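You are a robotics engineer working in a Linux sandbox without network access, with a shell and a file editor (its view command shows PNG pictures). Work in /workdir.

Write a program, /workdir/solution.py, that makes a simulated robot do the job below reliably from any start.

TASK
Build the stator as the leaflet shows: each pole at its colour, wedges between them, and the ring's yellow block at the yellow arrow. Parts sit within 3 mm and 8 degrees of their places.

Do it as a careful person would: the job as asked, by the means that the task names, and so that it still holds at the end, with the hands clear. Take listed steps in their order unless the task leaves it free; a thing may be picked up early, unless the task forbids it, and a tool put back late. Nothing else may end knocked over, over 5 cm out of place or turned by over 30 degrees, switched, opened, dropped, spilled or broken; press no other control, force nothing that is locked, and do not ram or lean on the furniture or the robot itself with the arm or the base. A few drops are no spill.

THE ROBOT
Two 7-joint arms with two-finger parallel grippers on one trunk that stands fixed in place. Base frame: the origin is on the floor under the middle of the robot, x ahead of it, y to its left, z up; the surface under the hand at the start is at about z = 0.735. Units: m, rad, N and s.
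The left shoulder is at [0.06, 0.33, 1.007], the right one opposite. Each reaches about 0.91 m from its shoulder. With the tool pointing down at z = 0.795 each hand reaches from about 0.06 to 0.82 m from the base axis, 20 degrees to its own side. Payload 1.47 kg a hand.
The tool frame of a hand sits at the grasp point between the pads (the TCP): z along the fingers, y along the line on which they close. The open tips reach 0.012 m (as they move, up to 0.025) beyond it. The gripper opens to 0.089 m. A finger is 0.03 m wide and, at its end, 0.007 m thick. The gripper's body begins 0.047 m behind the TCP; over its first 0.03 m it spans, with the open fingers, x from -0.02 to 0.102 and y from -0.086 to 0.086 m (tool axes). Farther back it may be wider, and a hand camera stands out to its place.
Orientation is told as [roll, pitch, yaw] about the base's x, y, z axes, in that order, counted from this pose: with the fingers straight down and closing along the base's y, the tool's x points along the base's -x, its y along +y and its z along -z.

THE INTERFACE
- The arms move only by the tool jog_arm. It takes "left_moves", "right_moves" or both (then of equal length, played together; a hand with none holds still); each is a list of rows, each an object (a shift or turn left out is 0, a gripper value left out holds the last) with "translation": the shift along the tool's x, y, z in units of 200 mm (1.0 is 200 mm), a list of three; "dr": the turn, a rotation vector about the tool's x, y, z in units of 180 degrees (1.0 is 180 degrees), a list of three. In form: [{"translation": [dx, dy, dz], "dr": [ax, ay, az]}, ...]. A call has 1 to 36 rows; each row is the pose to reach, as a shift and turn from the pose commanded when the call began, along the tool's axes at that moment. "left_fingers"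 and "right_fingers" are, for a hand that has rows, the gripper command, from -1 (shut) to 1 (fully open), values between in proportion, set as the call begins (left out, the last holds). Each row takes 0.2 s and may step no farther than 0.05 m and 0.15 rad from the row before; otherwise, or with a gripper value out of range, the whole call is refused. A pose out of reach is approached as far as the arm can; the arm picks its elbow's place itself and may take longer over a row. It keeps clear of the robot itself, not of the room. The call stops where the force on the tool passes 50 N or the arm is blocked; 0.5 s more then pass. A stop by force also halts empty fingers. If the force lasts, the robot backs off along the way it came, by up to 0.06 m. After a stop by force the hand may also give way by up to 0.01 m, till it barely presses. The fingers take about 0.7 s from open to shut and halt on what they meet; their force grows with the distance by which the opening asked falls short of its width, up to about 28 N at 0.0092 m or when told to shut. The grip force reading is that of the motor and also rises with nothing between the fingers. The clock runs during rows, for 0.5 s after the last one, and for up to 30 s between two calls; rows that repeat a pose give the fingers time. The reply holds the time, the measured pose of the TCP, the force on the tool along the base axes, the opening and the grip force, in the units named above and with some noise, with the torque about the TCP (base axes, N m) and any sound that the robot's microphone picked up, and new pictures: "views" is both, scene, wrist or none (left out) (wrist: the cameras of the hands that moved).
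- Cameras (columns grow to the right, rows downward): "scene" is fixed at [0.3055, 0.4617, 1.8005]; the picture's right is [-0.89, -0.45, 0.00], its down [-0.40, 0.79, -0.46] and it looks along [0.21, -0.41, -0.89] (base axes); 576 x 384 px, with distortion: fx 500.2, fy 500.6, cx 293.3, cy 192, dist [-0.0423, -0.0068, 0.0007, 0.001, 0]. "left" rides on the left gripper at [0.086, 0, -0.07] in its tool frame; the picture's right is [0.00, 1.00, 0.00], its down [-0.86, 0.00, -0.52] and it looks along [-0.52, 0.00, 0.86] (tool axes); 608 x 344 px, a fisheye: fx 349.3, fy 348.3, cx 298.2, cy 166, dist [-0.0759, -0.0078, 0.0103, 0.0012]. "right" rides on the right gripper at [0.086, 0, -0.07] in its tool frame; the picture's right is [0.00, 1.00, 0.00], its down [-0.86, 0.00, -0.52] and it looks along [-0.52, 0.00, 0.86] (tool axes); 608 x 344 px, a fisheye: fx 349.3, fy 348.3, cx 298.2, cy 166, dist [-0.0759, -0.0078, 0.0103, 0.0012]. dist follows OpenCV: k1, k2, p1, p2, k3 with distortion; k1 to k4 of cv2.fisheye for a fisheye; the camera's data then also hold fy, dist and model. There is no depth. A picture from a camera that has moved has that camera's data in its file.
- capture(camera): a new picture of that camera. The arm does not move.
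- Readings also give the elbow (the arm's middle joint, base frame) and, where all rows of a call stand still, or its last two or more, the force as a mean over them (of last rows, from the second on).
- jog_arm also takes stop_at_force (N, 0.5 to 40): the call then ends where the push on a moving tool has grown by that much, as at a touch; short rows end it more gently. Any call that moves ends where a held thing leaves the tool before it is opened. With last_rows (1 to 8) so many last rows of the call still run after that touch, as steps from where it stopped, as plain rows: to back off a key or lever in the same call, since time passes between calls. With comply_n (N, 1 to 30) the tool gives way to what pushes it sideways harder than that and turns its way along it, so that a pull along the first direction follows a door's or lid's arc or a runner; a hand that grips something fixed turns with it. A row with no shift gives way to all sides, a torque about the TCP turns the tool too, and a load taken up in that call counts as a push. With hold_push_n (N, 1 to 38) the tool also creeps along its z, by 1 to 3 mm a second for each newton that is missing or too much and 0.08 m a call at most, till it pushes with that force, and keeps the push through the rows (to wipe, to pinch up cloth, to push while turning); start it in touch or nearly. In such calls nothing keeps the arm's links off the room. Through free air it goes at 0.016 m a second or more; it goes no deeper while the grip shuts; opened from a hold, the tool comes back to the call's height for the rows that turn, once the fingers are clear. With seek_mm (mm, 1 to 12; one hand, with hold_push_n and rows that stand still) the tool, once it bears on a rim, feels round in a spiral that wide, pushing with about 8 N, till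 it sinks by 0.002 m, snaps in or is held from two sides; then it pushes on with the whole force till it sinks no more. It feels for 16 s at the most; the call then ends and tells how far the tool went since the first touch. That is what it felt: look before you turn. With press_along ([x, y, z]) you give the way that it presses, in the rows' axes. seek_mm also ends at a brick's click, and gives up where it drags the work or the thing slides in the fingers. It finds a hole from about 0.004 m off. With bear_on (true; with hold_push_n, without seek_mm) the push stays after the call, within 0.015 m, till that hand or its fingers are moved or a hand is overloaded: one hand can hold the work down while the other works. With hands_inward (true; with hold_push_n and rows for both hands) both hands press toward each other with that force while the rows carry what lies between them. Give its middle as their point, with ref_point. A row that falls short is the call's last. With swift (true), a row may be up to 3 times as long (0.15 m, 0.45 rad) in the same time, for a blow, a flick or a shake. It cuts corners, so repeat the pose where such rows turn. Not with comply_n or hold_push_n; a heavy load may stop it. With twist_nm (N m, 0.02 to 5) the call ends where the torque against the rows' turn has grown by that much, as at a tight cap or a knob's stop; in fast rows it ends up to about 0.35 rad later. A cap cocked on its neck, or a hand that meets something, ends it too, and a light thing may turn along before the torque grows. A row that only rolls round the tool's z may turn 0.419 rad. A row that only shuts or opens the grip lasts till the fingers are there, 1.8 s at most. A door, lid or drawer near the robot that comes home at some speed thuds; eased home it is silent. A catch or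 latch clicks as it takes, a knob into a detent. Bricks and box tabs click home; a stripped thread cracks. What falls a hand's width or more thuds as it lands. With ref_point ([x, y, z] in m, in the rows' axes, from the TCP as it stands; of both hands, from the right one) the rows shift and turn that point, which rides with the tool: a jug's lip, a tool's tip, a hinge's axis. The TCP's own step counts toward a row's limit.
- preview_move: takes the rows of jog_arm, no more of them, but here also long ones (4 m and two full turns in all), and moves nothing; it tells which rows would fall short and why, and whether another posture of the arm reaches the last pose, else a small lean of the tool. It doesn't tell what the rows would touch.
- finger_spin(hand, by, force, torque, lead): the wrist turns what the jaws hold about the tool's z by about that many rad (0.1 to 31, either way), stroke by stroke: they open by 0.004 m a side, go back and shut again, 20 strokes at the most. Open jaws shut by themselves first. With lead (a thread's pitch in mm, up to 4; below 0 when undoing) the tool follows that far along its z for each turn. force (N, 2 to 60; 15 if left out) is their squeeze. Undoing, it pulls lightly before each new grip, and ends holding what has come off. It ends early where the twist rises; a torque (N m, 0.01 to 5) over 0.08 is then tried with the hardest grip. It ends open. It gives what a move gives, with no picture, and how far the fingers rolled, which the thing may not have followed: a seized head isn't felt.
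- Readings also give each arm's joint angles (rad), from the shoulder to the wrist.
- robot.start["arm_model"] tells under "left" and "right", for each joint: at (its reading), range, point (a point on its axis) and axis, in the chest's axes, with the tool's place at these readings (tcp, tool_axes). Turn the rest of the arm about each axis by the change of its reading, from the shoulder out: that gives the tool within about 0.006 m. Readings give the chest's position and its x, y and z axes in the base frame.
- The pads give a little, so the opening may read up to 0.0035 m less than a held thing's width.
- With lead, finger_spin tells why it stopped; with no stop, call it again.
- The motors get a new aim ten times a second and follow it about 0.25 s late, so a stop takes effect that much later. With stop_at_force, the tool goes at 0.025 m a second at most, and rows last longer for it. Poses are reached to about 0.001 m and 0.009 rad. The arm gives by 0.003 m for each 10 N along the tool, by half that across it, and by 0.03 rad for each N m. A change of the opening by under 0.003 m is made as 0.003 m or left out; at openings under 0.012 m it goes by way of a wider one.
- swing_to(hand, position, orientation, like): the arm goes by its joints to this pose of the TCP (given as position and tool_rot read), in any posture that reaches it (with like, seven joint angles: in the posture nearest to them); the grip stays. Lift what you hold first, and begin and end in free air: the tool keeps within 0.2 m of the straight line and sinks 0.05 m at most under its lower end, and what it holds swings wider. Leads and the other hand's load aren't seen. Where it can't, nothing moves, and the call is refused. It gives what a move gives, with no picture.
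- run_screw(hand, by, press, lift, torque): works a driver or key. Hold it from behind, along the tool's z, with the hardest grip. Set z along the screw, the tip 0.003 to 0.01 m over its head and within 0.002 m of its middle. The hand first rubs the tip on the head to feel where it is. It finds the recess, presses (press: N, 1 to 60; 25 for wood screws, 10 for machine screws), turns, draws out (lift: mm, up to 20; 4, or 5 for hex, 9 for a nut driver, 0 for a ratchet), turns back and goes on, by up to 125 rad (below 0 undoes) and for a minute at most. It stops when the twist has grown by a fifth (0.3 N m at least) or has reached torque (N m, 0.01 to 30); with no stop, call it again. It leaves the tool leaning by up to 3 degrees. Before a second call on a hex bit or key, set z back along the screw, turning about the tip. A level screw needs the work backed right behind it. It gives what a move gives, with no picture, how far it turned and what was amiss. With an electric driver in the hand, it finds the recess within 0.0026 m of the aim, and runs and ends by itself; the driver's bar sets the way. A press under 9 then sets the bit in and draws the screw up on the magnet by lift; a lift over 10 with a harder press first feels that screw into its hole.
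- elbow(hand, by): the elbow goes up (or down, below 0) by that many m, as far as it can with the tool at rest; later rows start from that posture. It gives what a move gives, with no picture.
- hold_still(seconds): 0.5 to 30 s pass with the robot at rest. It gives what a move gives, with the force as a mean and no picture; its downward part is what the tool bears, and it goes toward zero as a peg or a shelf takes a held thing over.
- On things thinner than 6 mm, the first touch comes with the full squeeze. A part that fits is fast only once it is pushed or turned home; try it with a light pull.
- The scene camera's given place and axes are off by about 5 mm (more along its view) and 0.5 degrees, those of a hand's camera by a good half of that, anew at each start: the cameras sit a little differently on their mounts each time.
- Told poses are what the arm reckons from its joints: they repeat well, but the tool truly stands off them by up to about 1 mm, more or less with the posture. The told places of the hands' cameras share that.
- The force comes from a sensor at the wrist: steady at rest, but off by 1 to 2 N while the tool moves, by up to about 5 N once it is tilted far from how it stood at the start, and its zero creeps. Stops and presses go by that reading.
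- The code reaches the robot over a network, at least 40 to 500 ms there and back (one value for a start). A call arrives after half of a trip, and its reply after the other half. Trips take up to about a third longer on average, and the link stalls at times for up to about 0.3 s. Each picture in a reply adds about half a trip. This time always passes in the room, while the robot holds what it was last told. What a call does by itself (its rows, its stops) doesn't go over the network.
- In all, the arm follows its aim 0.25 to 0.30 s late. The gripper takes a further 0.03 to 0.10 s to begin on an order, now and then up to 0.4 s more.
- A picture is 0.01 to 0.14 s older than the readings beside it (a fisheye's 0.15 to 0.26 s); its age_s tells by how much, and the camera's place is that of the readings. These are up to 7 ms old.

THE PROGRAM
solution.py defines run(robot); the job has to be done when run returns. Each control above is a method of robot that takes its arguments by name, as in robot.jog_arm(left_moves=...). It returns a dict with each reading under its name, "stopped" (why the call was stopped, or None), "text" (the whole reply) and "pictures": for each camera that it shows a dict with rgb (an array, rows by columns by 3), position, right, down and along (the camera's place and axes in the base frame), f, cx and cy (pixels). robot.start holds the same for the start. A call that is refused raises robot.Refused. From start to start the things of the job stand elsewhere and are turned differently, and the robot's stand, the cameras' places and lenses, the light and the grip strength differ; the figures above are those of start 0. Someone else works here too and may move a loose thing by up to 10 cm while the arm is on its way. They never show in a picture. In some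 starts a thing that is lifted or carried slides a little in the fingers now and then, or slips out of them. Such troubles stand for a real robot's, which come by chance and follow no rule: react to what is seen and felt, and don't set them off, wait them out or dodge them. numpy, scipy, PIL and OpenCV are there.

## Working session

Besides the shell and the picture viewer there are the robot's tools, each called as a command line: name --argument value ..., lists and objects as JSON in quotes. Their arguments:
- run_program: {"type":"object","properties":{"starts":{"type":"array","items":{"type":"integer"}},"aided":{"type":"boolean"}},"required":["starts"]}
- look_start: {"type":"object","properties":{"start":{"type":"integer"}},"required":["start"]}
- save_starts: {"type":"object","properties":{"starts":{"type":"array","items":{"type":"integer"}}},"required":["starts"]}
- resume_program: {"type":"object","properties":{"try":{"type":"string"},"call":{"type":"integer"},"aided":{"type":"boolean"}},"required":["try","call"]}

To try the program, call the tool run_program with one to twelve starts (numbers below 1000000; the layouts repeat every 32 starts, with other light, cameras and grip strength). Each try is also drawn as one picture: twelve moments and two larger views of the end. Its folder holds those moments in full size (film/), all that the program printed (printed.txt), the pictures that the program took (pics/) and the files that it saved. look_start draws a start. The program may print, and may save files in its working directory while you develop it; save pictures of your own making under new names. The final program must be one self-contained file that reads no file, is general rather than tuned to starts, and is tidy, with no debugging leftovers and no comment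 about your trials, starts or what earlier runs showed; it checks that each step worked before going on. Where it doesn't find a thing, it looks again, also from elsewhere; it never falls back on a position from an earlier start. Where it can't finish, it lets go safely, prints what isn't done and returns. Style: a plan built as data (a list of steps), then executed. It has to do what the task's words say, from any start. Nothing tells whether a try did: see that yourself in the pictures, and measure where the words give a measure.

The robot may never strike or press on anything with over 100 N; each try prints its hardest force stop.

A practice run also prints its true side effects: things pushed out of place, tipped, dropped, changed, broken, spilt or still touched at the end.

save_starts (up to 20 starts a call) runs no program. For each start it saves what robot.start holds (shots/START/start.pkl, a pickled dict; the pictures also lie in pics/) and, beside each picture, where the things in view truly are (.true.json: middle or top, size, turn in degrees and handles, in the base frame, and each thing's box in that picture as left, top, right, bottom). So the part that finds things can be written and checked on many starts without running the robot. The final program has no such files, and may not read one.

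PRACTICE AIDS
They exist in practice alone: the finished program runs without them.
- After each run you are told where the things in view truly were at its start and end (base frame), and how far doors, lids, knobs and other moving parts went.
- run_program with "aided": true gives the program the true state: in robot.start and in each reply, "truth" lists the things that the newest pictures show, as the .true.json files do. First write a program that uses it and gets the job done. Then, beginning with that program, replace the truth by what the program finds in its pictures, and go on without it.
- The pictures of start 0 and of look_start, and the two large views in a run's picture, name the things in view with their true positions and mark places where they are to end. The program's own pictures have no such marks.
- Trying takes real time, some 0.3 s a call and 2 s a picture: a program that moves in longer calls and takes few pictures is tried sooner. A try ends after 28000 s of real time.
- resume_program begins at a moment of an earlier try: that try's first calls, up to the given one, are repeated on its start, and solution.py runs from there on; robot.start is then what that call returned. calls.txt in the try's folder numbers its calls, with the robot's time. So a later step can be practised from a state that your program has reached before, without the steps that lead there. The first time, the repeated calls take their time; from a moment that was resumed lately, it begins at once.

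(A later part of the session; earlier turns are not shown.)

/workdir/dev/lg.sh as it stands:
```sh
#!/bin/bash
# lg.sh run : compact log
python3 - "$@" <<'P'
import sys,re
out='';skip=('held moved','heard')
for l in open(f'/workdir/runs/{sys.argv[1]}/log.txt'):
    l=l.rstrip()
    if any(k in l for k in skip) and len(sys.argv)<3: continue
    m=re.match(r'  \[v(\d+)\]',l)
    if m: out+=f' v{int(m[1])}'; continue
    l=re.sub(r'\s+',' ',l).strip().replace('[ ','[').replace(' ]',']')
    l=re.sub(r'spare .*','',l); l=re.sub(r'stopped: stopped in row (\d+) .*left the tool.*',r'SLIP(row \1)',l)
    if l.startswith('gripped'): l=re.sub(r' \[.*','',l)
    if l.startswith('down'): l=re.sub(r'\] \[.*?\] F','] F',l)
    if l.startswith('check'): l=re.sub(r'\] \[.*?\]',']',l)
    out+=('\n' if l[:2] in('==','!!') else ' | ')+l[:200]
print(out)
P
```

run_program --starts '[215,217,219,220,221,222,224,226]'

```text
start 215: the program ran to its end; ended at 1098 s after 481 calls; force stops 0; side effects: none; picture: runs/020_start215/film.png
truly, at the start (base frame, m): red wound pole middle [0.568, 0.065, 0.784], turned -90.0 degrees; green slot wedge middle [0.537, -0.25, 0.78], turned -90.0 degrees; white wound pole middle [0.674, 0.134, 0.784], turned -73.0 degrees; green slot wedge middle [0.537, -0.312, 0.78], turned -90.0 degrees; blue wound pole middle [0.565, 0.14, 0.784], turned 90.0 degrees; green slot wedge middle [0.537, -0.374, 0.78], turned -90.0 degrees; red wound pole middle [0.748, 0.065, 0.784], turned -90.0 degrees; green slot wedge middle [0.602, -0.25, 0.78], turned -90.0 degrees; white wound pole middle [0.747, 0.142, 0.784], turned 0.0 degrees; green slot wedge middle [0.602, -0.312, 0.78], turned -90.0 degrees; blue wound pole middle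 [0.655, 0.065, 0.784], turned 90.0 degrees; green slot wedge middle [0.602, -0.374, 0.78], turned -90.0 degrees; connection ring middle [0.722, -0.315, 0.767], turned -90.0 degrees; stator yoke middle [0.652, -0.1, 0.775], turned -90.0 degrees; stator kit board middle [0.652, -0.1, 0.757], turned -90.0 degrees
truly, at the end (base frame, m): red wound pole middle [0.61, -0.124, 0.796], turned 121.0 degrees; green slot wedge middle [0.627, -0.056, 0.792], turned 30.0 degrees; white wound pole middle [0.652, -0.149, 0.796], turned -180.0 degrees; green slot wedge middle [0.678, -0.143, 0.792], turned -150.0 degrees; blue wound pole middle [0.694, -0.124, 0.796], turned -120.0 degrees; green slot wedge middle [0.701, -0.1, 0.792], turned 90.0 degrees; red wound pole middle [0.694, -0.075, 0.796], turned -60.0 degrees; green slot wedge middle [0.628, -0.143, 0.792], turned 150.0 degrees; white wound pole middle [0.652, -0.051, 0.796], turned 0.0 degrees; green slot wedge middle [0.602, -0.1, 0.792], turned 91.0 degrees; blue wound pole middle [0.61, -0.075, 0.796], turned 61.0 degrees; green slot wedge middle [0.676, -0.056, 0.792], turned -30.0 degrees; connection ring middle [0.653, -0.1, 0.835], turned -90.0 degrees
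seat white pole 2: the white pole slipped out of the fingers
seat blue pole 1: the blue pole slipped out of the fingers
seat blue pole 2: the blue pole slipped out of the fingers
seat wedge 1: the wedge slipped out of the fingers
seat wedge 3: the wedge slipped out of the fingers
seat wedge 6: the wedge slipped out of the fingers
seat wedge 6: the wedge slipped out of the fingers
seat ring 1: the ring slipped out of the fingers
The stator is built.

start 217: the program ran to its end; ended at 594 s after 329 calls; force stops 0; side effects: none; picture: runs/020_start217/film.png
truly, at the start (base frame, m): red wound pole middle [0.568, 0.215, 0.784], turned -90.0 degrees; green slot wedge middle [0.537, -0.1, 0.78], turned -90.0 degrees; white wound pole middle [0.657, 0.292, 0.784], turned 0.0 degrees; green slot wedge middle [0.537, -0.162, 0.78], turned -90.0 degrees; blue wound pole middle [0.565, 0.29, 0.784], turned 90.0 degrees; green slot wedge middle [0.537, -0.224, 0.78], turned -90.0 degrees; red wound pole middle [0.748, 0.215, 0.784], turned -90.0 degrees; green slot wedge middle [0.602, -0.1, 0.78], turned -90.0 degrees; white wound pole middle [0.747, 0.292, 0.784], turned 0.0 degrees; green slot wedge middle [0.602, -0.162, 0.78], turned -90.0 degrees; blue wound pole middle [0.655, 0.215, 0.784], turned 90.0 degrees; green slot wedge middle [0.602, -0.224, 0.78], turned -90.0 degrees; connection ring middle [0.722, -0.165, 0.767], turned -90.0 degrees; stator yoke middle [0.652, 0.05, 0.775], turned -90.0 degrees; stator kit board middle [0.652, 0.05, 0.757], turned -90.0 degrees
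truly, at the end (base frame, m): red wound pole middle [0.61, 0.026, 0.796], turned 120.0 degrees; green slot wedge middle [0.627, 0.007, 0.792], turned 150.0 degrees; white wound pole middle [0.652, 0.099, 0.796], turned 0.0 degrees; green slot wedge middle [0.627, 0.094, 0.792], turned 31.0 degrees; blue wound pole middle [0.694, 0.026, 0.796], turned -120.0 degrees; green slot wedge middle [0.602, 0.049, 0.792], turned 90.0 degrees; red wound pole middle [0.694, 0.074, 0.796], turned -61.0 degrees; green slot wedge middle [0.677, 0.094, 0.792], turned -30.0 degrees; white wound pole middle [0.652, 0.002, 0.796], turned -180.0 degrees; green slot wedge middle [0.702, 0.05, 0.792], turned -90.0 degrees; blue wound pole middle [0.61, 0.075, 0.796], turned 60.0 degrees; green slot wedge middle [0.677, 0.008, 0.792], turned -150.0 degrees; connection ring middle [0.652, 0.05, 0.835], turned -90.0 degrees
seat red pole 1: the red pole slipped out of the fingers
seat white pole 1: the white pole slipped out of the fingers
seat white pole 2: the white pole slipped out of the fingers
seat blue pole 1: the blue pole slipped out of the fingers
seat wedge 3: the wedge slipped out of the fingers
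seat wedge 6: the wedge slipped out of the fingers
seat ring 1: the ring slipped out of the fingers
The stator is built.

start 219: the program ran to its end; ended at 1022 s after 525 calls; force stops 0; side effects: none; picture: runs/020_start219/film.png
truly, at the start (base frame, m): red wound pole middle [0.518, 0.115, 0.784], turned -90.0 degrees; green slot wedge middle [0.487, -0.2, 0.78], turned -90.0 degrees; white wound pole middle [0.607, 0.192, 0.784], turned 0.0 degrees; green slot wedge middle [0.487, -0.262, 0.78], turned -90.0 degrees; blue wound pole middle [0.515, 0.19, 0.784], turned 90.0 degrees; green slot wedge middle [0.487, -0.324, 0.78], turned -90.0 degrees; red wound pole middle [0.698, 0.115, 0.784], turned -90.0 degrees; green slot wedge middle [0.552, -0.2, 0.78], turned -90.0 degrees; white wound pole middle [0.697, 0.192, 0.784], turned 0.0 degrees; green slot wedge middle [0.552, -0.262, 0.78], turned -90.0 degrees; blue wound pole middle [0.625, 0.132, 0.784], turned 147.0 degrees; green slot wedge middle [0.552, -0.324, 0.78], turned -90.0 degrees; connection ring middle [0.672, -0.265, 0.767], turned -90.0 degrees; stator yoke middle [0.602, -0.05, 0.775], turned -90.0 degrees
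truly, at the end (base frame, m): red wound pole middle [0.561, -0.074, 0.796], turned 120.0 degrees; green slot wedge middle [0.651, -0.049, 0.792], turned -90.0 degrees; white wound pole middle [0.602, -0.099, 0.796], turned -180.0 degrees; green slot wedge middle [0.626, -0.006, 0.792], turned -31.0 degrees; blue wound pole middle [0.644, -0.074, 0.796], turned -120.0 degrees; green slot wedge middle [0.487, -0.324, 0.78], turned -90.0 degrees; red wound pole middle [0.644, -0.025, 0.796], turned -60.0 degrees; green slot wedge middle [0.584, -0.041, 0.792], turned -3.0 degrees; white wound pole middle [0.602, -0.001, 0.796], turned 0.0 degrees; green slot wedge middle [0.552, -0.262, 0.78], turned -90.0 degrees; blue wound pole middle [0.56, -0.025, 0.796], turned 60.0 degrees; green slot wedge middle [0.552, -0.324, 0.78], turned -90.0 degrees; connection ring middle [0.672, -0.265, 0.767], turned -90.0 degrees
seat red pole 1: the red pole slipped out of the fingers
seat red pole 1: the fingers met something on their way to the red pole
seat red pole 1: the fingers met something on their way to the red pole
seat red pole 1: the red pole slipped out of the fingers
seat red pole 2: the red pole slipped out of the fingers
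seat white pole 1: the white pole slipped out of the fingers
seat white pole 1: the fingers met something on their way to the white pole
seat white pole 1: the fingers met something on their way to the white pole
seat blue pole 2: the blue pole slipped out of the fingers
seat wedge 3: the wedge slipped out of the fingers
seat wedge 3: no wedge is to be seen and reached
seat wedge 3: no wedge is to be seen and reached
seat wedge 3: no wedge is to be seen and reached
seat wedge 3: no wedge is to be seen and reached
seat wedge 3: no wedge is to be seen and reached
seat wedge 3: no wedge is to be seen and reached
seat wedge 3: no wedge is to be seen and reached
seat wedge 3: no wedge is to be seen and reached
seat wedge 3: no wedge is to be seen and reached
Not done: seat wedge 3, seat wedge 4, seat wedge 5, seat wedge 6, seat ring 1

start 220: the program ran to its end; ended at 558 s after 224 calls; force stops 0; side effects: none; picture: runs/020_start220/film.png
truly, at the start (base frame, m): red wound pole middle [0.568, 0.115, 0.784], turned -90.0 degrees; green slot wedge middle [0.537, -0.2, 0.78], turned -90.0 degrees; white wound pole middle [0.657, 0.192, 0.784], turned 0.0 degrees; green slot wedge middle [0.537, -0.262, 0.78], turned -90.0 degrees; blue wound pole middle [0.586, 0.169, 0.784], turned 130.0 degrees; green slot wedge middle [0.537, -0.324, 0.78], turned -90.0 degrees; red wound pole middle [0.748, 0.115, 0.784], turned -90.0 degrees; green slot wedge middle [0.602, -0.2, 0.78], turned -90.0 degrees; white wound pole middle [0.747, 0.192, 0.784], turned 0.0 degrees; green slot wedge middle [0.602, -0.262, 0.78], turned -90.0 degrees; blue wound pole middle [0.655, 0.115, 0.784], turned 90.0 degrees; green slot wedge middle [0.602, -0.324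, 0.78], turned -90.0 degrees; connection ring middle [0.722, -0.265, 0.767], turned -90.0 degrees; stator yoke middle [0.652, -0.05, 0.775], turned -90.0 degrees; stator kit board middle [0.652, -0.05, 0.757], turned -90.0 degrees
truly, at the end (base frame, m): red wound pole middle [0.61, -0.074, 0.796], turned 120.0 degrees; green slot wedge middle [0.659, -0.069, 0.791], turned 6.0 degrees; white wound pole middle [0.652, -0.098, 0.796], turned -180.0 degrees; green slot wedge middle [0.537, -0.262, 0.78], turned -90.0 degrees; blue wound pole middle [0.694, -0.074, 0.796], turned -120.0 degrees; green slot wedge middle [0.537, -0.324, 0.78], turned -90.0 degrees; red wound pole middle [0.694, -0.025, 0.796], turned -60.0 degrees; green slot wedge middle [0.602, -0.2, 0.78], turned -90.0 degrees; white wound pole middle [0.652, -0.001, 0.796], turned 0.0 degrees; green slot wedge middle [0.602, -0.262, 0.78], turned -90.0 degrees; blue wound pole middle [0.61, -0.026, 0.796], turned 60.0 degrees; green slot wedge middle [0.602, -0.324, 0.78], turned -90.0 degrees; connection ring middle [0.722, -0.265, 0.767], turned -90.0 degrees
seat blue pole 2: the blue pole slipped out of the fingers
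seat wedge 1: the wedge slipped out of the fingers
seat wedge 1: no wedge is to be seen and reached
seat wedge 1: no wedge is to be seen and reached
seat wedge 1: no wedge is to be seen and reached
seat wedge 1: no wedge is to be seen and reached
seat wedge 1: no wedge is to be seen and reached
seat wedge 1: no wedge is to be seen and reached
seat wedge 1: no wedge is to be seen and reached
seat wedge 1: no wedge is to be seen and reached
seat wedge 1: no wedge is to be seen and reached
Not done: seat wedge 1, seat wedge 2, seat wedge 3, seat wedge 4, seat wedge 5, seat wedge 6, seat ring 1

start 221: the program ran to its end; ended at 880 s after 449 calls; force stops 0; side effects: none; picture: runs/020_start221/film.png
truly, at the start (base frame, m): red wound pole middle [0.618, 0.115, 0.784], turned -90.0 degrees; green slot wedge middle [0.587, -0.2, 0.78], turned -90.0 degrees; white wound pole middle [0.707, 0.192, 0.784], turned 0.0 degrees; green slot wedge middle [0.587, -0.262, 0.78], turned -90.0 degrees; blue wound pole middle [0.615, 0.19, 0.784], turned 90.0 degrees; green slot wedge middle [0.587, -0.324, 0.78], turned -90.0 degrees; red wound pole middle [0.808, 0.104, 0.784], turned 176.0 degrees; green slot wedge middle [0.652, -0.2, 0.78], turned -90.0 degrees; white wound pole middle [0.804, 0.178, 0.784], turned -164.0 degrees; green slot wedge middle [0.652, -0.262, 0.78], turned -90.0 degrees; blue wound pole middle [0.722, 0.101, 0.784], turned -169.0 degrees; green slot wedge middle [0.652, -0.324, 0.78], turned -90.0 degrees; connection ring middle [0.772, -0.265, 0.767], turned -90.0 degrees
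truly, at the end (base frame, m): red wound pole middle [0.744, -0.025, 0.796], turned -61.0 degrees; green slot wedge middle [0.726, -0.093, 0.792], turned -150.0 degrees; white wound pole middle [0.702, -0.001, 0.796], turned 0.0 degrees; green slot wedge middle [0.652, -0.05, 0.792], turned 90.0 degrees; blue wound pole middle [0.66, -0.026, 0.796], turned 60.0 degrees; green slot wedge middle [0.727, -0.007, 0.792], turned -30.0 degrees; red wound pole middle [0.66, -0.074, 0.796], turned 120.0 degrees; green slot wedge middle [0.752, -0.049, 0.792], turned -90.0 degrees; white wound pole middle [0.702, -0.098, 0.796], turned -180.0 degrees; green slot wedge middle [0.677, -0.093, 0.792], turned 150.0 degrees; blue wound pole middle [0.744, -0.074, 0.796], turned -120.0 degrees; green slot wedge middle [0.677, -0.007, 0.792], turned 30.0 degrees; connection ring middle [0.701, -0.049, 0.835], turned -90.0 degrees
seat red pole 1: the red pole slipped out of the fingers
seat blue pole 2: the blue pole slipped out of the fingers
seat blue pole 2: the blue pole doesn't go in
seat wedge 4: the wedge slipped out of the fingers
seat wedge 5: the wedge slipped out of the fingers
seat wedge 6: the fingers missed the wedge
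seat wedge 6: the wedge doesn't sit in the fingers as it should
seat ring 1: the ring slipped out of the fingers
The stator is built.

start 222: the program ran to its end; ended at 1077 s after 453 calls; force stops 0; side effects: none; picture: runs/020_start222/film.png
truly, at the start (base frame, m): red wound pole middle [0.6, 0.101, 0.784], turned 24.0 degrees; green slot wedge middle [0.587, -0.2, 0.78], turned -90.0 degrees; white wound pole middle [0.707, 0.192, 0.784], turned 0.0 degrees; green slot wedge middle [0.587, -0.262, 0.78], turned -90.0 degrees; blue wound pole middle [0.615, 0.19, 0.784], turned 90.0 degrees; green slot wedge middle [0.587, -0.324, 0.78], turned -90.0 degrees; red wound pole middle [0.798, 0.115, 0.784], turned -90.0 degrees; green slot wedge middle [0.652, -0.2, 0.78], turned -90.0 degrees; white wound pole middle [0.797, 0.192, 0.784], turned 0.0 degrees; green slot wedge middle [0.652, -0.262, 0.78], turned -90.0 degrees; blue wound pole middle [0.705, 0.115, 0.784], turned 90.0 degrees; green slot wedge middle [0.652, -0.324, 0.78], turned -90.0 degrees; connection ring middle [0.772, -0.265, 0.767], turned -90.0 degrees; stator yoke middle [0.702, -0.05, 0.775], turned -90.0 degrees
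truly, at the end (base frame, m): red wound pole middle [0.66, -0.074, 0.796], turned 120.0 degrees; green slot wedge middle [0.694, -0.05, 0.788], turned -112.0 degrees; white wound pole middle [0.702, -0.098, 0.796], turned -180.0 degrees; green slot wedge middle [0.726, -0.092, 0.792], turned -150.0 degrees; blue wound pole middle [0.744, -0.074, 0.796], turned -120.0 degrees; green slot wedge middle [0.677, -0.007, 0.792], turned 29.0 degrees; red wound pole middle [0.744, -0.026, 0.796], turned -60.0 degrees; green slot wedge middle [0.752, -0.049, 0.792], turned -90.0 degrees; white wound pole middle [0.702, -0.001, 0.796], turned 0.0 degrees; green slot wedge middle [0.677, -0.092, 0.792], turned 150.0 degrees; blue wound pole middle [0.66, -0.025, 0.796], turned 60.0 degrees; green slot wedge middle [0.652, -0.049, 0.792], turned 90.0 degrees; connection ring middle [0.772, -0.265, 0.767], turned -90.0 degrees
seat red pole 2: the red pole slipped out of the fingers
seat white pole 1: the white pole slipped out of the fingers
seat white pole 2: the white pole slipped out of the fingers
seat wedge 1: the wedge slipped out of the fingers
seat wedge 6: the wedge slipped out of the fingers
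seat wedge 6: no wedge is to be seen and reached
seat wedge 6: no wedge is to be seen and reached
seat wedge 6: no wedge is to be seen and reached
seat wedge 6: no wedge is to be seen and reached
seat wedge 6: no wedge is to be seen and reached
seat wedge 6: no wedge is to be seen and reached
seat wedge 6: no wedge is to be seen and reached
seat wedge 6: no wedge is to be seen and reached
seat wedge 6: no wedge is to be seen and reached
Not done: seat wedge 6, seat ring 1

start 224: the program ran to its end; ended at 1462 s after 589 calls; force stops 0; side effects: none; picture: runs/020_start224/film.png
truly, at the start (base frame, m): red wound pole middle [0.518, 0.215, 0.784], turned -90.0 degrees; green slot wedge middle [0.487, -0.1, 0.78], turned -90.0 degrees; white wound pole middle [0.607, 0.292, 0.784], turned 0.0 degrees; green slot wedge middle [0.487, -0.162, 0.78], turned -90.0 degrees; blue wound pole middle [0.515, 0.29, 0.784], turned 90.0 degrees; green slot wedge middle [0.487, -0.224, 0.78], turned -90.0 degrees; red wound pole middle [0.698, 0.215, 0.784], turned -90.0 degrees; green slot wedge middle [0.552, -0.1, 0.78], turned -90.0 degrees; white wound pole middle [0.698, 0.307, 0.784], turned -157.0 degrees; green slot wedge middle [0.552, -0.162, 0.78], turned -90.0 degrees; blue wound pole middle [0.622, 0.22, 0.784], turned 143.0 degrees; green slot wedge middle [0.552, -0.224, 0.78], turned -90.0 degrees; connection ring middle [0.672, -0.165, 0.767], turned -90.0 degrees; stator yoke middle [0.602, 0.05, 0.775], turned -90.0 degrees; stator kit board middle [0.602, 0.05, 0.757], turned -90.0 degrees
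truly, at the end (base frame, m): red wound pole middle [0.561, 0.026, 0.796], turned 120.0 degrees; green slot wedge middle [0.552, 0.05, 0.792], turned 90.0 degrees; white wound pole middle [0.602, 0.099, 0.796], turned 0.0 degrees; green slot wedge middle [0.627, 0.007, 0.792], turned -150.0 degrees; blue wound pole middle [0.56, 0.075, 0.796], turned 62.0 degrees; green slot wedge middle [0.578, 0.094, 0.792], turned 30.0 degrees; red wound pole middle [0.644, 0.074, 0.796], turned -59.0 degrees; green slot wedge middle [0.652, 0.05, 0.792], turned -89.0 degrees; white wound pole middle [0.602, 0.001, 0.796], turned 180.0 degrees; green slot wedge middle [0.577, 0.007, 0.792], turned 150.0 degrees; blue wound pole middle [0.644, 0.026, 0.796], turned -120.0 degrees; green slot wedge middle [0.627, 0.093, 0.792], turned -30.0 degrees; connection ring middle [0.602, 0.051, 0.835], turned -90.0 degrees
seat red pole 2: the red pole slipped out of the fingers
seat red pole 2: the red pole slipped out of the fingers
seat white pole 2: the white pole slipped out of the fingers
seat blue pole 1: the blue pole slipped out of the fingers
seat blue pole 2: the blue pole slipped out of the fingers
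seat wedge 3: the wedge slipped out of the fingers
seat wedge 4: the wedge slipped out of the fingers
seat wedge 4: the wedge slipped out of the fingers
seat wedge 5: the wedge slipped out of the fingers
seat wedge 5: the wedge slipped out of the fingers
seat wedge 6: the wedge slipped out of the fingers
seat ring 1: the ring slipped out of the fingers
The stator is built.

start 226: the program ran to its end; ended at 770 s after 340 calls; force stops 0; side effects: none; picture: runs/020_start226/film.png
truly, at the start (base frame, m): red wound pole middle [0.518, 0.115, 0.784], turned -90.0 degrees; green slot wedge middle [0.487, -0.2, 0.78], turned -90.0 degrees; white wound pole middle [0.616, 0.207, 0.784], turned 71.0 degrees; green slot wedge middle [0.487, -0.262, 0.78], turned -90.0 degrees; blue wound pole middle [0.515, 0.19, 0.784], turned 90.0 degrees; green slot wedge middle [0.487, -0.324, 0.78], turned -90.0 degrees; red wound pole middle [0.698, 0.115, 0.784], turned -90.0 degrees; green slot wedge middle [0.552, -0.2, 0.78], turned -90.0 degrees; white wound pole middle [0.697, 0.192, 0.784], turned 0.0 degrees; green slot wedge middle [0.552, -0.262, 0.78], turned -90.0 degrees; blue wound pole middle [0.605, 0.115, 0.784], turned 90.0 degrees; green slot wedge middle [0.552, -0.324, 0.78], turned -90.0 degrees; connection ring middle [0.672, -0.265, 0.767], turned -90.0 degrees; stator yoke middle [0.602, -0.05, 0.775], turned -90.0 degrees; stator kit board middle [0.602, -0.05, 0.757], turned -90.0 degrees
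truly, at the end (base frame, m): red wound pole middle [0.56, -0.074, 0.796], turned 120.0 degrees; green slot wedge middle [0.59, -0.057, 0.789], turned -166.0 degrees; white wound pole middle [0.602, -0.098, 0.796], turned 180.0 degrees; green slot wedge middle [0.487, -0.262, 0.78], turned -90.0 degrees; blue wound pole middle [0.56, -0.025, 0.796], turned 60.0 degrees; green slot wedge middle [0.487, -0.324, 0.78], turned -90.0 degrees; red wound pole middle [0.644, -0.026, 0.796], turned -60.0 degrees; green slot wedge middle [0.627, -0.007, 0.792], turned -30.0 degrees; white wound pole middle [0.602, -0.001, 0.796], turned 0.0 degrees; green slot wedge middle [0.552, -0.262, 0.78], turned -90.0 degrees; blue wound pole middle [0.644, -0.074, 0.796], turned -120.0 degrees; green slot wedge middle [0.552, -0.324, 0.78], turned -90.0 degrees; connection ring middle [0.672, -0.265, 0.767], turned -90.0 degrees
seat red pole 2: the red pole slipped out of the fingers
seat white pole 2: the white pole slipped out of the fingers
seat wedge 2: the wedge slipped out of the fingers
seat wedge 2: no wedge is to be seen and reached
seat wedge 2: no wedge is to be seen and reached
seat wedge 2: no wedge is to be seen and reached
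seat wedge 2: no wedge is to be seen and reached
seat wedge 2: no wedge is to be seen and reached
seat wedge 2: no wedge is to be seen and reached
seat wedge 2: no wedge is to be seen and reached
seat wedge 2: no wedge is to be seen and reached
seat wedge 2: no wedge is to be seen and reached
Not done: seat wedge 2, seat wedge 3, seat wedge 4, seat wedge 5, seat wedge 6, seat ring 1
```

```bash
cd /workdir; wc -l src/*.py; ls dev runs | head -100; cat dev/build.sh; cat dev/lg2.sh
```

```text
   30 src/00_head.py
  160 src/10_geometry.py
  286 src/20_kit.py
  162 src/30_view.py
  224 src/40_find.py
  202 src/50_hand.py
  201 src/60_route.py
  372 src/70_work.py
 1637 total
dev:
ba.pkl
ba.py
base.py
base2.py
build.sh
calib0.py
cams.pkl
chk.py
cls.py
col.pkl
col.py
colp.py
corr0.pkl
crop.py
debug.py
ed.py
geo.py
lg.sh
lg2.sh
lib0.py
load.py
mont.py
ortho.py
r1.py
r2.py
r3.py
r4.py
show.py
stress.py
summary.py
t1.py
t2.py
t3.py
t4.py
t5.py
t6.py
t7.py
t8.py
t9.py
t_survey.py
tg.py
tp.py
ts.py
undefined.py
z.py
zz.py

runs:
002_start1
004_start0
005_start0
006_start0
007_start1
007_start10
007_start13
007_start16
007_start2
007_start3
007_start4
007_start5
007_start6
007_start7
008_start0
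009_start0
010_start0
011_start1
011_start2
011_start3
012_start16
012_start23
012_start4
012_start5
012_start6
012_start7
012_start8
012_start9
013_start102
013_start107
013_start108
013_start110
013_start111
013_start113
013_start114
013_start115
013_start119
013_start125
013_start126
013_start127
014_start10
014_start11
014_start12
014_start23
014_start4
014_start5
014_start6
014_start7
014_start8
014_start9
015_start11
#!/bin/bash
# build.sh [extra files appended]
cd /workdir; python3 - "$@" <<'P'
import glob,sys
parts=[open(f).read().strip('\n') for f in sorted(glob.glob('src/*.py'))+sys.argv[1:]]
open('solution.py','w').write('\n\n\n'.join(parts)+'\n')
P
#!/bin/bash
# lg2.sh run from count : short log lines
/workdir/dev/lg.sh $1 | sed -E 's/ \| stock [12] lost \[\] new \[\] missing \[\] [0-9.]+//g; s/ \| planning took [0-9.]+//g; s/missing \[\] //g; s/lost \[\] //g; s/([0-9]\.[0-9])[0-9]/\1/g; s/stopped in row/ST/g' | tail -n +$2 | head -$3 | cut -c1-${4:-420}
```

```bash
cd /workdir; cat src/00_head.py src/10_geometry.py src/20_kit.py
```

```text
"""Build the six-pole stator: red, white and blue poles, then the wedges, then the ring.

Every part is found by fitting its known shape to the hand cameras' pictures. Before a part goes
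in, it is measured in the fingers against the yoke in one and the same picture; it is then lowered
by feel, and looked at again where it sits.
"""
from contextlib import suppress
from copy import copy
from dataclasses import dataclass
from functools import cached_property, partial
from itertools import combinations, islice, product

import cv2
import numpy as np
from numpy.linalg import inv, norm
from scipy.optimize import linear_sum_assignment
from scipy.spatial import ConvexHull
from scipy.spatial.transform import Rotation

MM = 0.001
DEGREE = np.pi / 180
UP = np.array([0.0, 0.0, 1.0])
BENCH_Z = 0.735
BOARD_Z = BENCH_Z + 12 * MM


class Setback(Exception):
    """Something did not go as expected; the step has to look again and start over."""


# ---------------------------------------------------------------- geometry

def frame(position=(0.0, 0.0, 0.0), turn=(0.0, 0.0, 0.0)):
    """The 4 x 4 pose with this position and rotation vector."""
    pose = np.eye(4)
    pose[:3, :3] = cv2.Rodrigues(np.array(turn, float))[0]
    pose[:3, 3] = position
    return pose


def yawed(angle, position=(0.0, 0.0, 0.0)):
    return frame(position, (0.0, 0.0, angle))


def shifted(pose, shift):
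    return frame(shift) @ pose


def raised(pose, height):
    return shifted(pose, (0.0, 0.0, height))


def place(pose, points):
    return np.asarray(points) @ pose[:3, :3].T + pose[:3, 3]


def turn_of(pose):
    return Rotation.from_matrix(pose[:3, :3]).as_rotvec()


def yaw_of(pose):
    return np.arctan2(pose[1, 0], pose[0, 0])


def tilt_of(pose):
    return np.arccos(np.clip(pose[2, 2], -1.0, 1.0))


def wrap(angle):
    return (angle + np.pi) % (2 * np.pi) - np.pi


def unit(vectors):
    return vectors / (norm(vectors, axis=-1, keepdims=True) + 1e-12)


def ticks(first, last, step):
    """Evenly spaced values from first to last, no more than step apart."""
    return np.linspace(first, last, int(np.ceil(abs(last - first) / step - 1e-9)) + 1)


def least_squares(residuals, start, sigma, scale, rounds=3):
    """Robust Gauss-Newton fit of parameters whose prior is zero with the spread sigma."""
    x = np.array(start, float)
    for _ in range(rounds):
        error = residuals(x)
        slope = np.array([(residuals(x + step) - error) / 1e-5 for step in 1e-5 * np.eye(len(x))]).T
        weighted = slope.T / (1.0 + (error / scale) ** 2) ** 2 / (2.0 * scale) ** 2
        x -= np.linalg.solve(weighted @ slope + np.diag(sigma ** -2.0), weighted @ error + x / sigma ** 2)
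    return x


class Solid:
    """A convex piece of a thing, given by its corners in mm."""

    def __init__(self, corners, stuff, outlined=True):
        self.corners = np.array(corners, float) * MM
        self.middle = self.corners.mean(0)
        self.stuff = stuff
        self.outlined = outlined
        self.hull = ConvexHull(self.corners)
        self.planes = np.unique(self.hull.equations.round(6), axis=0)

    def edges(self):
        """Each edge as its two ends and the normals of its two faces."""
        hull = self.hull
        for i, others in enumerate(hull.neighbors):
            for j in others[others > i]:
                normals = hull.equations[[i, j], :3]
                if normals[0] @ normals[1] < 0.9995:
                    yield *self.corners[np.intersect1d(hull.simplices[i], hull.simplices[j])], *normals

    def skin(self, spacing):
        """Points spread evenly over the faces."""
        triangles = self.corners[self.hull.simplices]
        area = np.cumsum(norm(np.cross(triangles[:, 1] - triangles[:, 0], triangles[:, 2] - triangles[:, 0]), axis=1))
        index = np.arange(max(4, int(area[-1] / 2 / spacing ** 2))) + 0.5
        chosen = triangles[np.searchsorted(area, index / len(index) * area[-1])]
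        u, v = np.sqrt(index * 0.754878 % 1.0), index * 0.569840 % 1.0
        return np.einsum("nk,nkd->nd", np.c_[1 - u, u * (1 - v), u * v], chosen)


class Shape:
    """Convex solids and drawn lines (in mm), sampled for comparison with pictures."""

    def __init__(self, solids, lines=(), spacing=1.5 * MM, grain=2.5 * MM):
        self.solids = solids
        self.stuffs = {solid.stuff for solid in solids}
        self.corners = np.vstack([solid.corners for solid in solids])
        self.middle = (self.corners.min(0) + self.corners.max(0)) / 2
        self.radius = norm(self.corners - self.middle, axis=1).max()
        most = max(len(solid.planes) for solid in solids)
        self.planes = np.array([np.resize(solid.planes, (most, 4)) for solid in solids])

        edges = [edge for solid in solids if solid.outlined for edge in solid.edges()]
        for line in lines:
            edges += [(a * MM, b * MM, UP, -UP) for a, b in zip(line[:-1], line[1:])]
        rows = []
        for a, b, first, second in edges:
            count = max(1, round(norm(b - a) / spacing))
            rows += [(a + (b - a) * (k + 0.5) / count, unit(b - a), first, second) for k in range(count)]
        self.edge, self.edge_way, first, second = np.array(rows).reshape(-1, 4, 3).transpose(1, 0, 2)
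        self.edge_faces = np.array([first, second])
        self.edge_sharp = np.sum(first * second, axis=1) < 0.75

        self.skin = np.vstack([self.corners, *(solid.skin(grain) for solid in solids)])

    def distance(self, points):
        """Signed distance of points from the shape (too small off its corners)."""
        return (self.planes[..., :3] @ points.T + self.planes[..., 3:]).max(1).min(0)

    def hides(self, points, eye, margin):
        """Which points the shape, grown by margin, hides from the eye."""
        at_eye = (self.planes[..., :3] @ eye + self.planes[..., 3] - margin)[..., None]
        at_point = self.planes[..., :3] @ points.T + self.planes[..., 3:] - margin
        crossing = at_eye / (at_eye - at_point + 1e-15)
        enters = np.where(at_eye > 0, np.where(at_point < 0, crossing, 2.0), 0.0).max(1)
        leaves = np.where((at_eye <= 0) & (at_point > 0), crossing, 1.0).min(1)
        return (enters < leaves).any(0)

    def edges_shown(self, eye):
        """Indices of the edge samples that show from the eye: outlines and sharp creases."""
        facing = np.sum(self.edge_faces * (eye - self.edge), axis=2) > 0
        index = np.flatnonzero((facing[0] != facing[1]) | (facing[0] & self.edge_sharp))
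        return index[~self.hides(self.edge[index], eye, -0.05 * MM)]


def box(xs, half_width, zs):
    return [(x, y, z) for x in xs for y in (-half_width, half_width) for z in zs]


def mirrored(outline, zs):
    """The corners of an upright prism whose (x, y) outline is mirrored in y."""
    return [(x, side * y, z) for x, y in outline for side in (-1, 1) for z in zs]


def circle(radius, z, count, middle=(0.0, 0.0)):
    angle = np.linspace(0.0, 2 * np.pi, count + 1)
    return np.c_[middle[0] + radius * np.cos(angle), middle[1] + radius * np.sin(angle), np.full(count + 1, z)]


def spun(points, degrees):
    return place(yawed(np.radians(degrees)), np.array(points, float))


def tube(inner, outer, zs, count, stuff):
    """A tube as sectors, with flat inner faces at the distance inner from the axis."""
    half = np.pi / count
    outline = [(inner, inner * np.tan(half)), (outer * np.cos(half), outer * np.sin(half)), (outer, 0.0)]
    return [Solid(spun(mirrored(outline, zs), 360 * k / count), stuff, False) for k in range(count)]
# ---------------------------------------------------------------- the kit (shapes in mm)

YOKE_FLOOR = 12.0 * MM
YOKE_RIM = 56.1 * MM
BOARD_HALF = np.array([165.0, 440.0]) * MM
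LEAFLET_FOOT = 193 * MM
BLOCK_TOP = 64.8 * MM
PIN_TOP = 75.0 * MM
TAGS = {"red": (30, 210), "white": (90, 270), "blue": (150, 330)}  # degrees round the yoke; the arrow is at 180


def yoke_shape():
    top, corner = YOKE_RIM / MM, 58.0 * np.tan(np.pi / 12)
    slot = [(58.0, -corner), (58.0, -5.12), (65.22, -8.39), (65.22, 8.39), (58.0, 5.12), (58.0, corner)]
    slot.append(spun((58.0, corner, 0.0), 30)[:2])
    tag = [(67.39, -9.08), (74.52, -9.08), (74.52, 9.08), (67.39, 9.08), (67.39, -9.08)]
    arrow = [(-60.73, 0.0), (-74.59, 9.28), (-74.59, -9.28), (-60.73, 0.0)]
    lines = [circle(76.6, top, 240), np.array([(x, y, top + 0.24) for x, y in arrow])]
    for angle in range(30, 360, 60):
        lines += [spun([(x, y, top) for x, y in slot], angle), spun([(x, y, top + 0.24) for x, y in tag], angle)]
    plate = Solid(box((-85.55, 85.55), 85.55, (0.0, 9.85)), "dark")
    return Shape([*tube(58.0, 76.6, (9.85, top), 12, "dark"), plate], lines, spacing=2 * MM, grain=4 * MM)


def fixture_shape():
    """In the yoke's frame: the bore's floor, the board with its handles and rails, and the leaflet behind it."""
    pieces = [circle(62.0, 0.0, 12).tolist() + circle(62.0, YOKE_FLOOR / MM, 12).tolist(),
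              box((-165.0, 165.0), 440.0, (-12.0, 0.0)),
              *(np.add(box((-55.0, 55.0), 12.0, (0.0, 38.0)), (0.0, y, 0.0)) for y in (-420.0, 420.0)),
              *(np.add(box((22.0, 118.0), 4.0, (0.0, 10.0)), (0.0, y, 0.0)) for y in (-255.0, -175.0)),
              box((LEAFLET_FOOT / MM,), 600.0, (-12.0,)) + box((350.0,), 600.0, (-12.0, 240.0))]
    return Shape([Solid(corners, "dark") for corners in pieces], spacing=1.0, grain=1.0)


def pole_shape(colour):
    """A pole standing on z = 0, with its dovetail toward +x."""
    coil = [(x, side * y, z) for x in (-11.1, 7.05) for side in (-1, 1)
            for y, z in ((10.0, 1.5), (14.0, 5.5), (14.0, 47.5), (10.0, 51.5))]
    pin = np.vstack([circle(radius, z, 10, (-4.87, 0.0)) for radius, z in ((1.9, 60.0), (1.9, 73.3), (1.0, 75.0))])
    return Shape([Solid(box((-16.82, -12.85), 15.95, (8.5, 44.0)), "steel"),
                  Solid(box((-12.85, -11.1), 15.36, (0.0, 52.8)), colour),
                  Solid(coil, "copper", outlined=False),
                  Solid(box((7.05, 8.75), 15.38, (0.0, 52.8)), colour),
                  Solid(mirrored([(8.75, 4.74), (15.97, 7.87)], (8.5, 44.0)), "steel"),
                  Solid(box((-11.65, 1.92), 8.8, (50.0, 64.8)), colour),
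                  Solid(pin, "brass")])


def wedge_shape():
    """A wedge standing on z = 0, with its wide face toward +x; its two ends are alike."""
    body = mirrored([(-7.8, 5.6), (7.8, 13.93)], (5.2, 59.5))
    ends = mirrored([(-6.2, 4.75), (6.9, 11.96)], (0.0, 64.7))
    return Shape([Solid(body + ends, "green")])


def ring_shape():
    """The ring lying on z = 0, with its yellow block toward -x."""
    lines = [circle(radius, z, round(3 * radius)) for radius in (32.97, 54.86) for z in (0.0, 4.45)]
    lines += [spun(circle(radius, 4.8, 14, (44.0, 0.0)), angle)
              for radius in (3.27, 5.64) for angle in range(30, 360, 60)]
    block = Solid(box((-52.66, -35.32), 13.69, (4.45, 19.25)), "yellow")
    return Shape([*tube(33.02, 54.86, (0.0, 4.45), 18, "dark"), block], lines, grain=4.5 * MM)


def finger_shape():
    """A finger with its pad on y = 0 and its tip at z = 0, in the tool's axes."""
    def slab(half, ys, end, radius):
        outline = [(half, -38.0), (half, end - radius), (half - 0.29 * radius, end - 0.29 * radius),
                   (half - radius, end)]
        return [(side * x, y, z) for x, z in outline for side in (-1, 1) for y in ys]

    return Shape([Solid(slab(14.57, (0.0, 2.05), -1.0, 2.2), "dark"),
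                  Solid(slab(15.8, (2.05, 6.93), 0.0, 3.2), "dark"),
                  Solid(slab(10.5, (6.93, 12.0), -14.0, 3.2), "dark", outlined=False),
                  Solid(list(product((-19.5, 19.5), (0.0, 19.0), (-65.0, -38.0))), "dark", outlined=False),
                  Solid([(x, y, z) for x in (-9.0, 9.0) for y, z in ((19.0, -47.0), (19.0, -65.0), (35.0, -65.0))],
                        "dark", outlined=False)], grain=4 * MM)


YOKE = yoke_shape()
MARKS = Shape([Solid(spun(box((67.4, 74.5), 9.1, (56.0, 56.3)), angle), colour)
               for colour, angles in [*TAGS.items(), ("yellow", (180,))] for angle in angles])
FIXTURES = fixture_shape()
FINGER = finger_shape()
FULL_OPENING = 0.0888
GRIPPER = Shape([Solid(box((-20.0, 102.0), 86.0, (-100.0, -47.0)), "dark"),
                 Solid(box((-50.0, 115.0), 60.0, (-300.0, -77.0)), "dark")], spacing=12 * MM, grain=20 * MM)


def tip_reach(opening):
    """How far the tips stand beyond the TCP; the fingers swing on links 55 mm long."""
    return np.sqrt(0.055 ** 2 - (opening / 2 - 0.0089) ** 2) - 0.030


def finger_poses(tool, opening):
    return [tool @ yawed(angle) @ frame((0.0, opening / 2, tip_reach(opening))) for angle in (0.0, np.pi)]


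def finger_points(opening, points=FINGER.corners):
    """Points of a finger as they lie on both fingers, in the tool frame."""
    return np.vstack([place(pose, points) for pose in finger_poses(np.eye(4), opening)])


def hand_corners(opening):
    return np.vstack([GRIPPER.corners, finger_points(opening)])


RIGHTING = [(0, 0), (180, 0), (0, -30), (0, -15), (180, 50), (180, 60)]  # stances for cross_grips
ACROSS, LENGTHWISE = [list(product(headings, (-30, -15, 0, 15, 30, 50, 60))) for headings in ((0, 180), (90, 270))]


@dataclass(eq=False)
class Grip:
    """A way to hold a part: the tool's pose in the part's frame and the width between the pads."""
    tool: np.ndarray
    width: float
    cost: float
    seating: bool  # whether it serves to put the part into the yoke


def tips_at(spot, heading, lean):
    """The tool's axes at the middle of the tips, which reach down to the spot; a lean raises the camera's side."""
    side = np.copysign(12.6 * MM, lean)
    corner = frame((-side / (1 + 5 * abs(lean)), 0.0, 3.2 * MM), (0.0, -lean, 0.0))
    return yawed(heading, spot) @ corner @ frame((side, 0.0, -3.2 * MM), (np.pi, 0.0, 0.0))


def top_grips(x, z, width, headings, cost=0.0, seating=True):
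    """Grips on a standing part that reach down to (x, 0, z), in mm."""
    back = frame((0.0, 0.0, -tip_reach(width * MM)))
    return [Grip(tips_at((x * MM, 0.0, z * MM), heading, lean) @ back, width * MM, cost + lean ** 2, seating)
            for heading in np.radians(headings) for lean in np.radians([0, 10, 20, 30, 40])]


def cross_grips(shape, pose, along, level, stances, cost):
    """Grips on a part that lies or leans at this pose, that share along its length, with the tips down at the level.

    Each stance is a heading, counted from the way to the part's top, and a lean, in degrees. A part that widens
    just beyond both pads would be squeezed out, and one that widens much is in their way.
    """
    spot = (*place(pose, shape.middle * (1, 1, 2 * along))[:2], level)
    points = place(pose, np.vstack([shape.edge, shape.skin]))
    passed = np.vstack([points - drop * UP for drop in ticks(0.0, 0.03, 0.01)])
    grips = []
    for heading, lean in np.radians(stances):
        tips = tips_at(spot, np.arctan2(pose[1, 2], pose[0, 2]) + heading, lean)
        x, y, z = place(inv(tips), points).T
        held = y[(abs(x) < 13 * MM) & (z < -2 * MM)]
        if len(held) < 20 or not 10 * MM < np.ptp(held) < 80 * MM:
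            continue
        x, y, z = place(inv(tips), passed).T
        near = y[(abs(x) < 17 * MM) & (z < 0.7 * MM)]
        widening = held.min() - near.min(), near.max() - held.max()
        tool = inv(pose) @ tips @ frame((0.0, (near.min() + near.max()) / 2, -tip_reach(np.ptp(held))))
        if (min(widening) < 0.6 * MM and max(widening) < 5 * MM
                and GRIPPER.distance(place(inv(tool), shape.corners)).min() > 3 * MM):
            grips.append(Grip(tool, np.ptp(near), cost + lean ** 2, False))
    return grips


def righting_grips(shape, rests, along):
    """Grips with which a lying part can be stood up, or be brought to where it can."""
    return [grip for rest in rests for grip in cross_grips(shape, rest, along, 1.5 * MM, RIGHTING, 1.0)]


def rescue_grips(shape, pose, floor):
    """More grips for a fallen part, the later ones less sure, in case its surroundings leave little room."""
    grips, points = [], place(pose, shape.skin)
    for cost, along in enumerate((0.5, 0.35, 0.7, 0.2, 0.94, 0.05)):
        axis = place(pose, shape.middle * (1, 1, 2 * along))
        top = points[abs(shape.skin[:, 2] - 2 * along * shape.middle[2]) < 5 * MM, 2].max()
        for more, level in enumerate((axis[2] - 15 * MM, axis[2] - 3 * MM, top - 5.5 * MM)):
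            level = max(level, floor + 1.5 * MM)
            grips += cross_grips(shape, pose, along, level, ACROSS, 1.2 + 0.7 * cost + 2 * more)
            grips += cross_grips(shape, pose, along, level, LENGTHWISE, 3.0 + 2 * more) if along == 0.5 else []
    return grips


def resting(shape, roll, tip):
    """The shape set down on z = 0, after a turn about its own axis and then about y (degrees)."""
    pose = frame(turn=(0.0, tip * DEGREE, 0.0)) @ yawed(roll * DEGREE)
    return raised(pose, -place(pose, shape.corners)[:, 2].min())


def seats_round(angles, radius):
    return [yawed(angle * DEGREE) @ frame((radius * MM, 0.0, YOKE_FLOOR)) for angle in angles]


@dataclass(eq=False)
class Kind:
    """A kind of part."""
    name: str
    shape: Shape
    colour: str
    grips: list
    rests: list  # its ways to rest on z = 0, the usual one first
    set_downs: list  # the ways in which it may be let go over z = 0
    seats: list  # in the yoke's frame
    way_in: list  # (outward, up) from the seat to where the fingers let go, in mm
    twins: tuple = (np.eye(4),)  # turns that leave it looking the same

    @property
    def telling(self):
        """The middle of the topmost piece that has the part's colour."""
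        return max((solid.middle for solid in self.shape.solids if solid.stuff == self.colour), key=lambda at: at[2])

    @property
    def tinted(self):
        """The middle of all pieces that have the part's colour."""
        return np.mean([solid.middle for solid in self.shape.solids if solid.stuff == self.colour], axis=0)

    @property
    def tumbles(self):
        """Attitudes that come near to any in which the part may be propped up, but for its yaw."""
        tips = range(10, 180 // len(self.twins) + 1, 20)
        return [resting(self.shape, roll, tip) for tip in tips for roll in ticks(0, 360, 30 / np.sin(tip * DEGREE))[1:]]

    @property
    def release(self):
        return max(0.0, self.way_in[-1][1] * MM)


def pole_kind(colour):
    """A pole's flange dips in clear of the wall, and is then laid against it to guide the dovetail in."""
    shape = pole_shape(colour)
    lying = [resting(shape, roll, 90) for roll in (0, 44, 88.5, 180, 271.5, 316)]
    grips = top_grips(-4.87, 54.5, 18.0, (0, 180)) + top_grips(-4.87, 54.5, 14.0, (90, 270), cost=0.2)
    rests = [np.eye(4), *lying]
    return Kind(f"{colour} pole", shape, colour, grips + righting_grips(shape, lying, 0.44), rests, rests,
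                seats_round(TAGS[colour], 48.87), [(-1.0, 47.0), (-1.0, 41.0), (0.7, 39.0), (0.7, 30.0), (0.0, -2.0)])


def wedge_kind():
    """A wedge is let go before the inner finger meets the poles, and slides home by itself or is pushed.

    On its wide face it can be gripped by its ends only; let go on an edge, it tips over onto a side.
    """
    shape = wedge_shape()
    on_wide_face, *lying = [resting(shape, roll, 90) for roll in (0, 118.1, 180, 241.9)]
    on_edge = [raised(resting(shape, roll, 90), 7 * MM) for roll in (-82, 82)]
    grips = top_grips(0.0, 51.0, 15.6, (90, 270)) + top_grips(0.0, 55.0, 15.6, (90, 270), cost=3.0)
    return Kind("wedge", shape, "green", grips + righting_grips(shape, lying, 0.59),
                [np.eye(4), on_wide_face, *lying], [np.eye(4), *lying, *on_edge],
                seats_round(range(0, 360, 60), 49.3), [(0.0, 68.0), (0.0, 16.0)],
                (np.eye(4), frame((0.0, 0.0, 64.7 * MM), (np.pi, 0.0, 0.0))))


def ring_kind():
    """The ring waits on rails. It is held by its block: for seating by the long sides, to leave the pins free."""
    grips = top_grips(-44.0, 6.5, 17.6, (90, 270)) + top_grips(-44.0, 8.0, 27.4, (0, 180), cost=1.0, seating=False)
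    return Kind("ring", ring_shape(), "yellow", grips, [raised(np.eye(4), 10 * MM), np.eye(4)], [np.eye(4)],
                [raised(np.eye(4), YOKE_FLOOR + BLOCK_TOP)], [(0.0, 14.0), (0.0, -2.0)])


RED, WHITE, BLUE = [pole_kind(colour) for colour in TAGS]
WEDGE, RING = wedge_kind(), ring_kind()
KINDS = [RED, WHITE, BLUE, WEDGE, RING]


@dataclass(eq=False)
class Part:
    kind: Kind
    pose: np.ndarray
    seat: int | None = None

    @property
    def middle(self):
        return place(self.pose, self.kind.shape.middle)

    @property
    def upright(self):
        return tilt_of(self.pose) < 0.2

    @property
    def body(self):
        return self.kind.shape, self.pose

    @property
    def corners(self):
        return place(self.pose, self.kind.shape.corners)


def count(parts, kind):
    return sum(part.kind is kind for part in parts)
```

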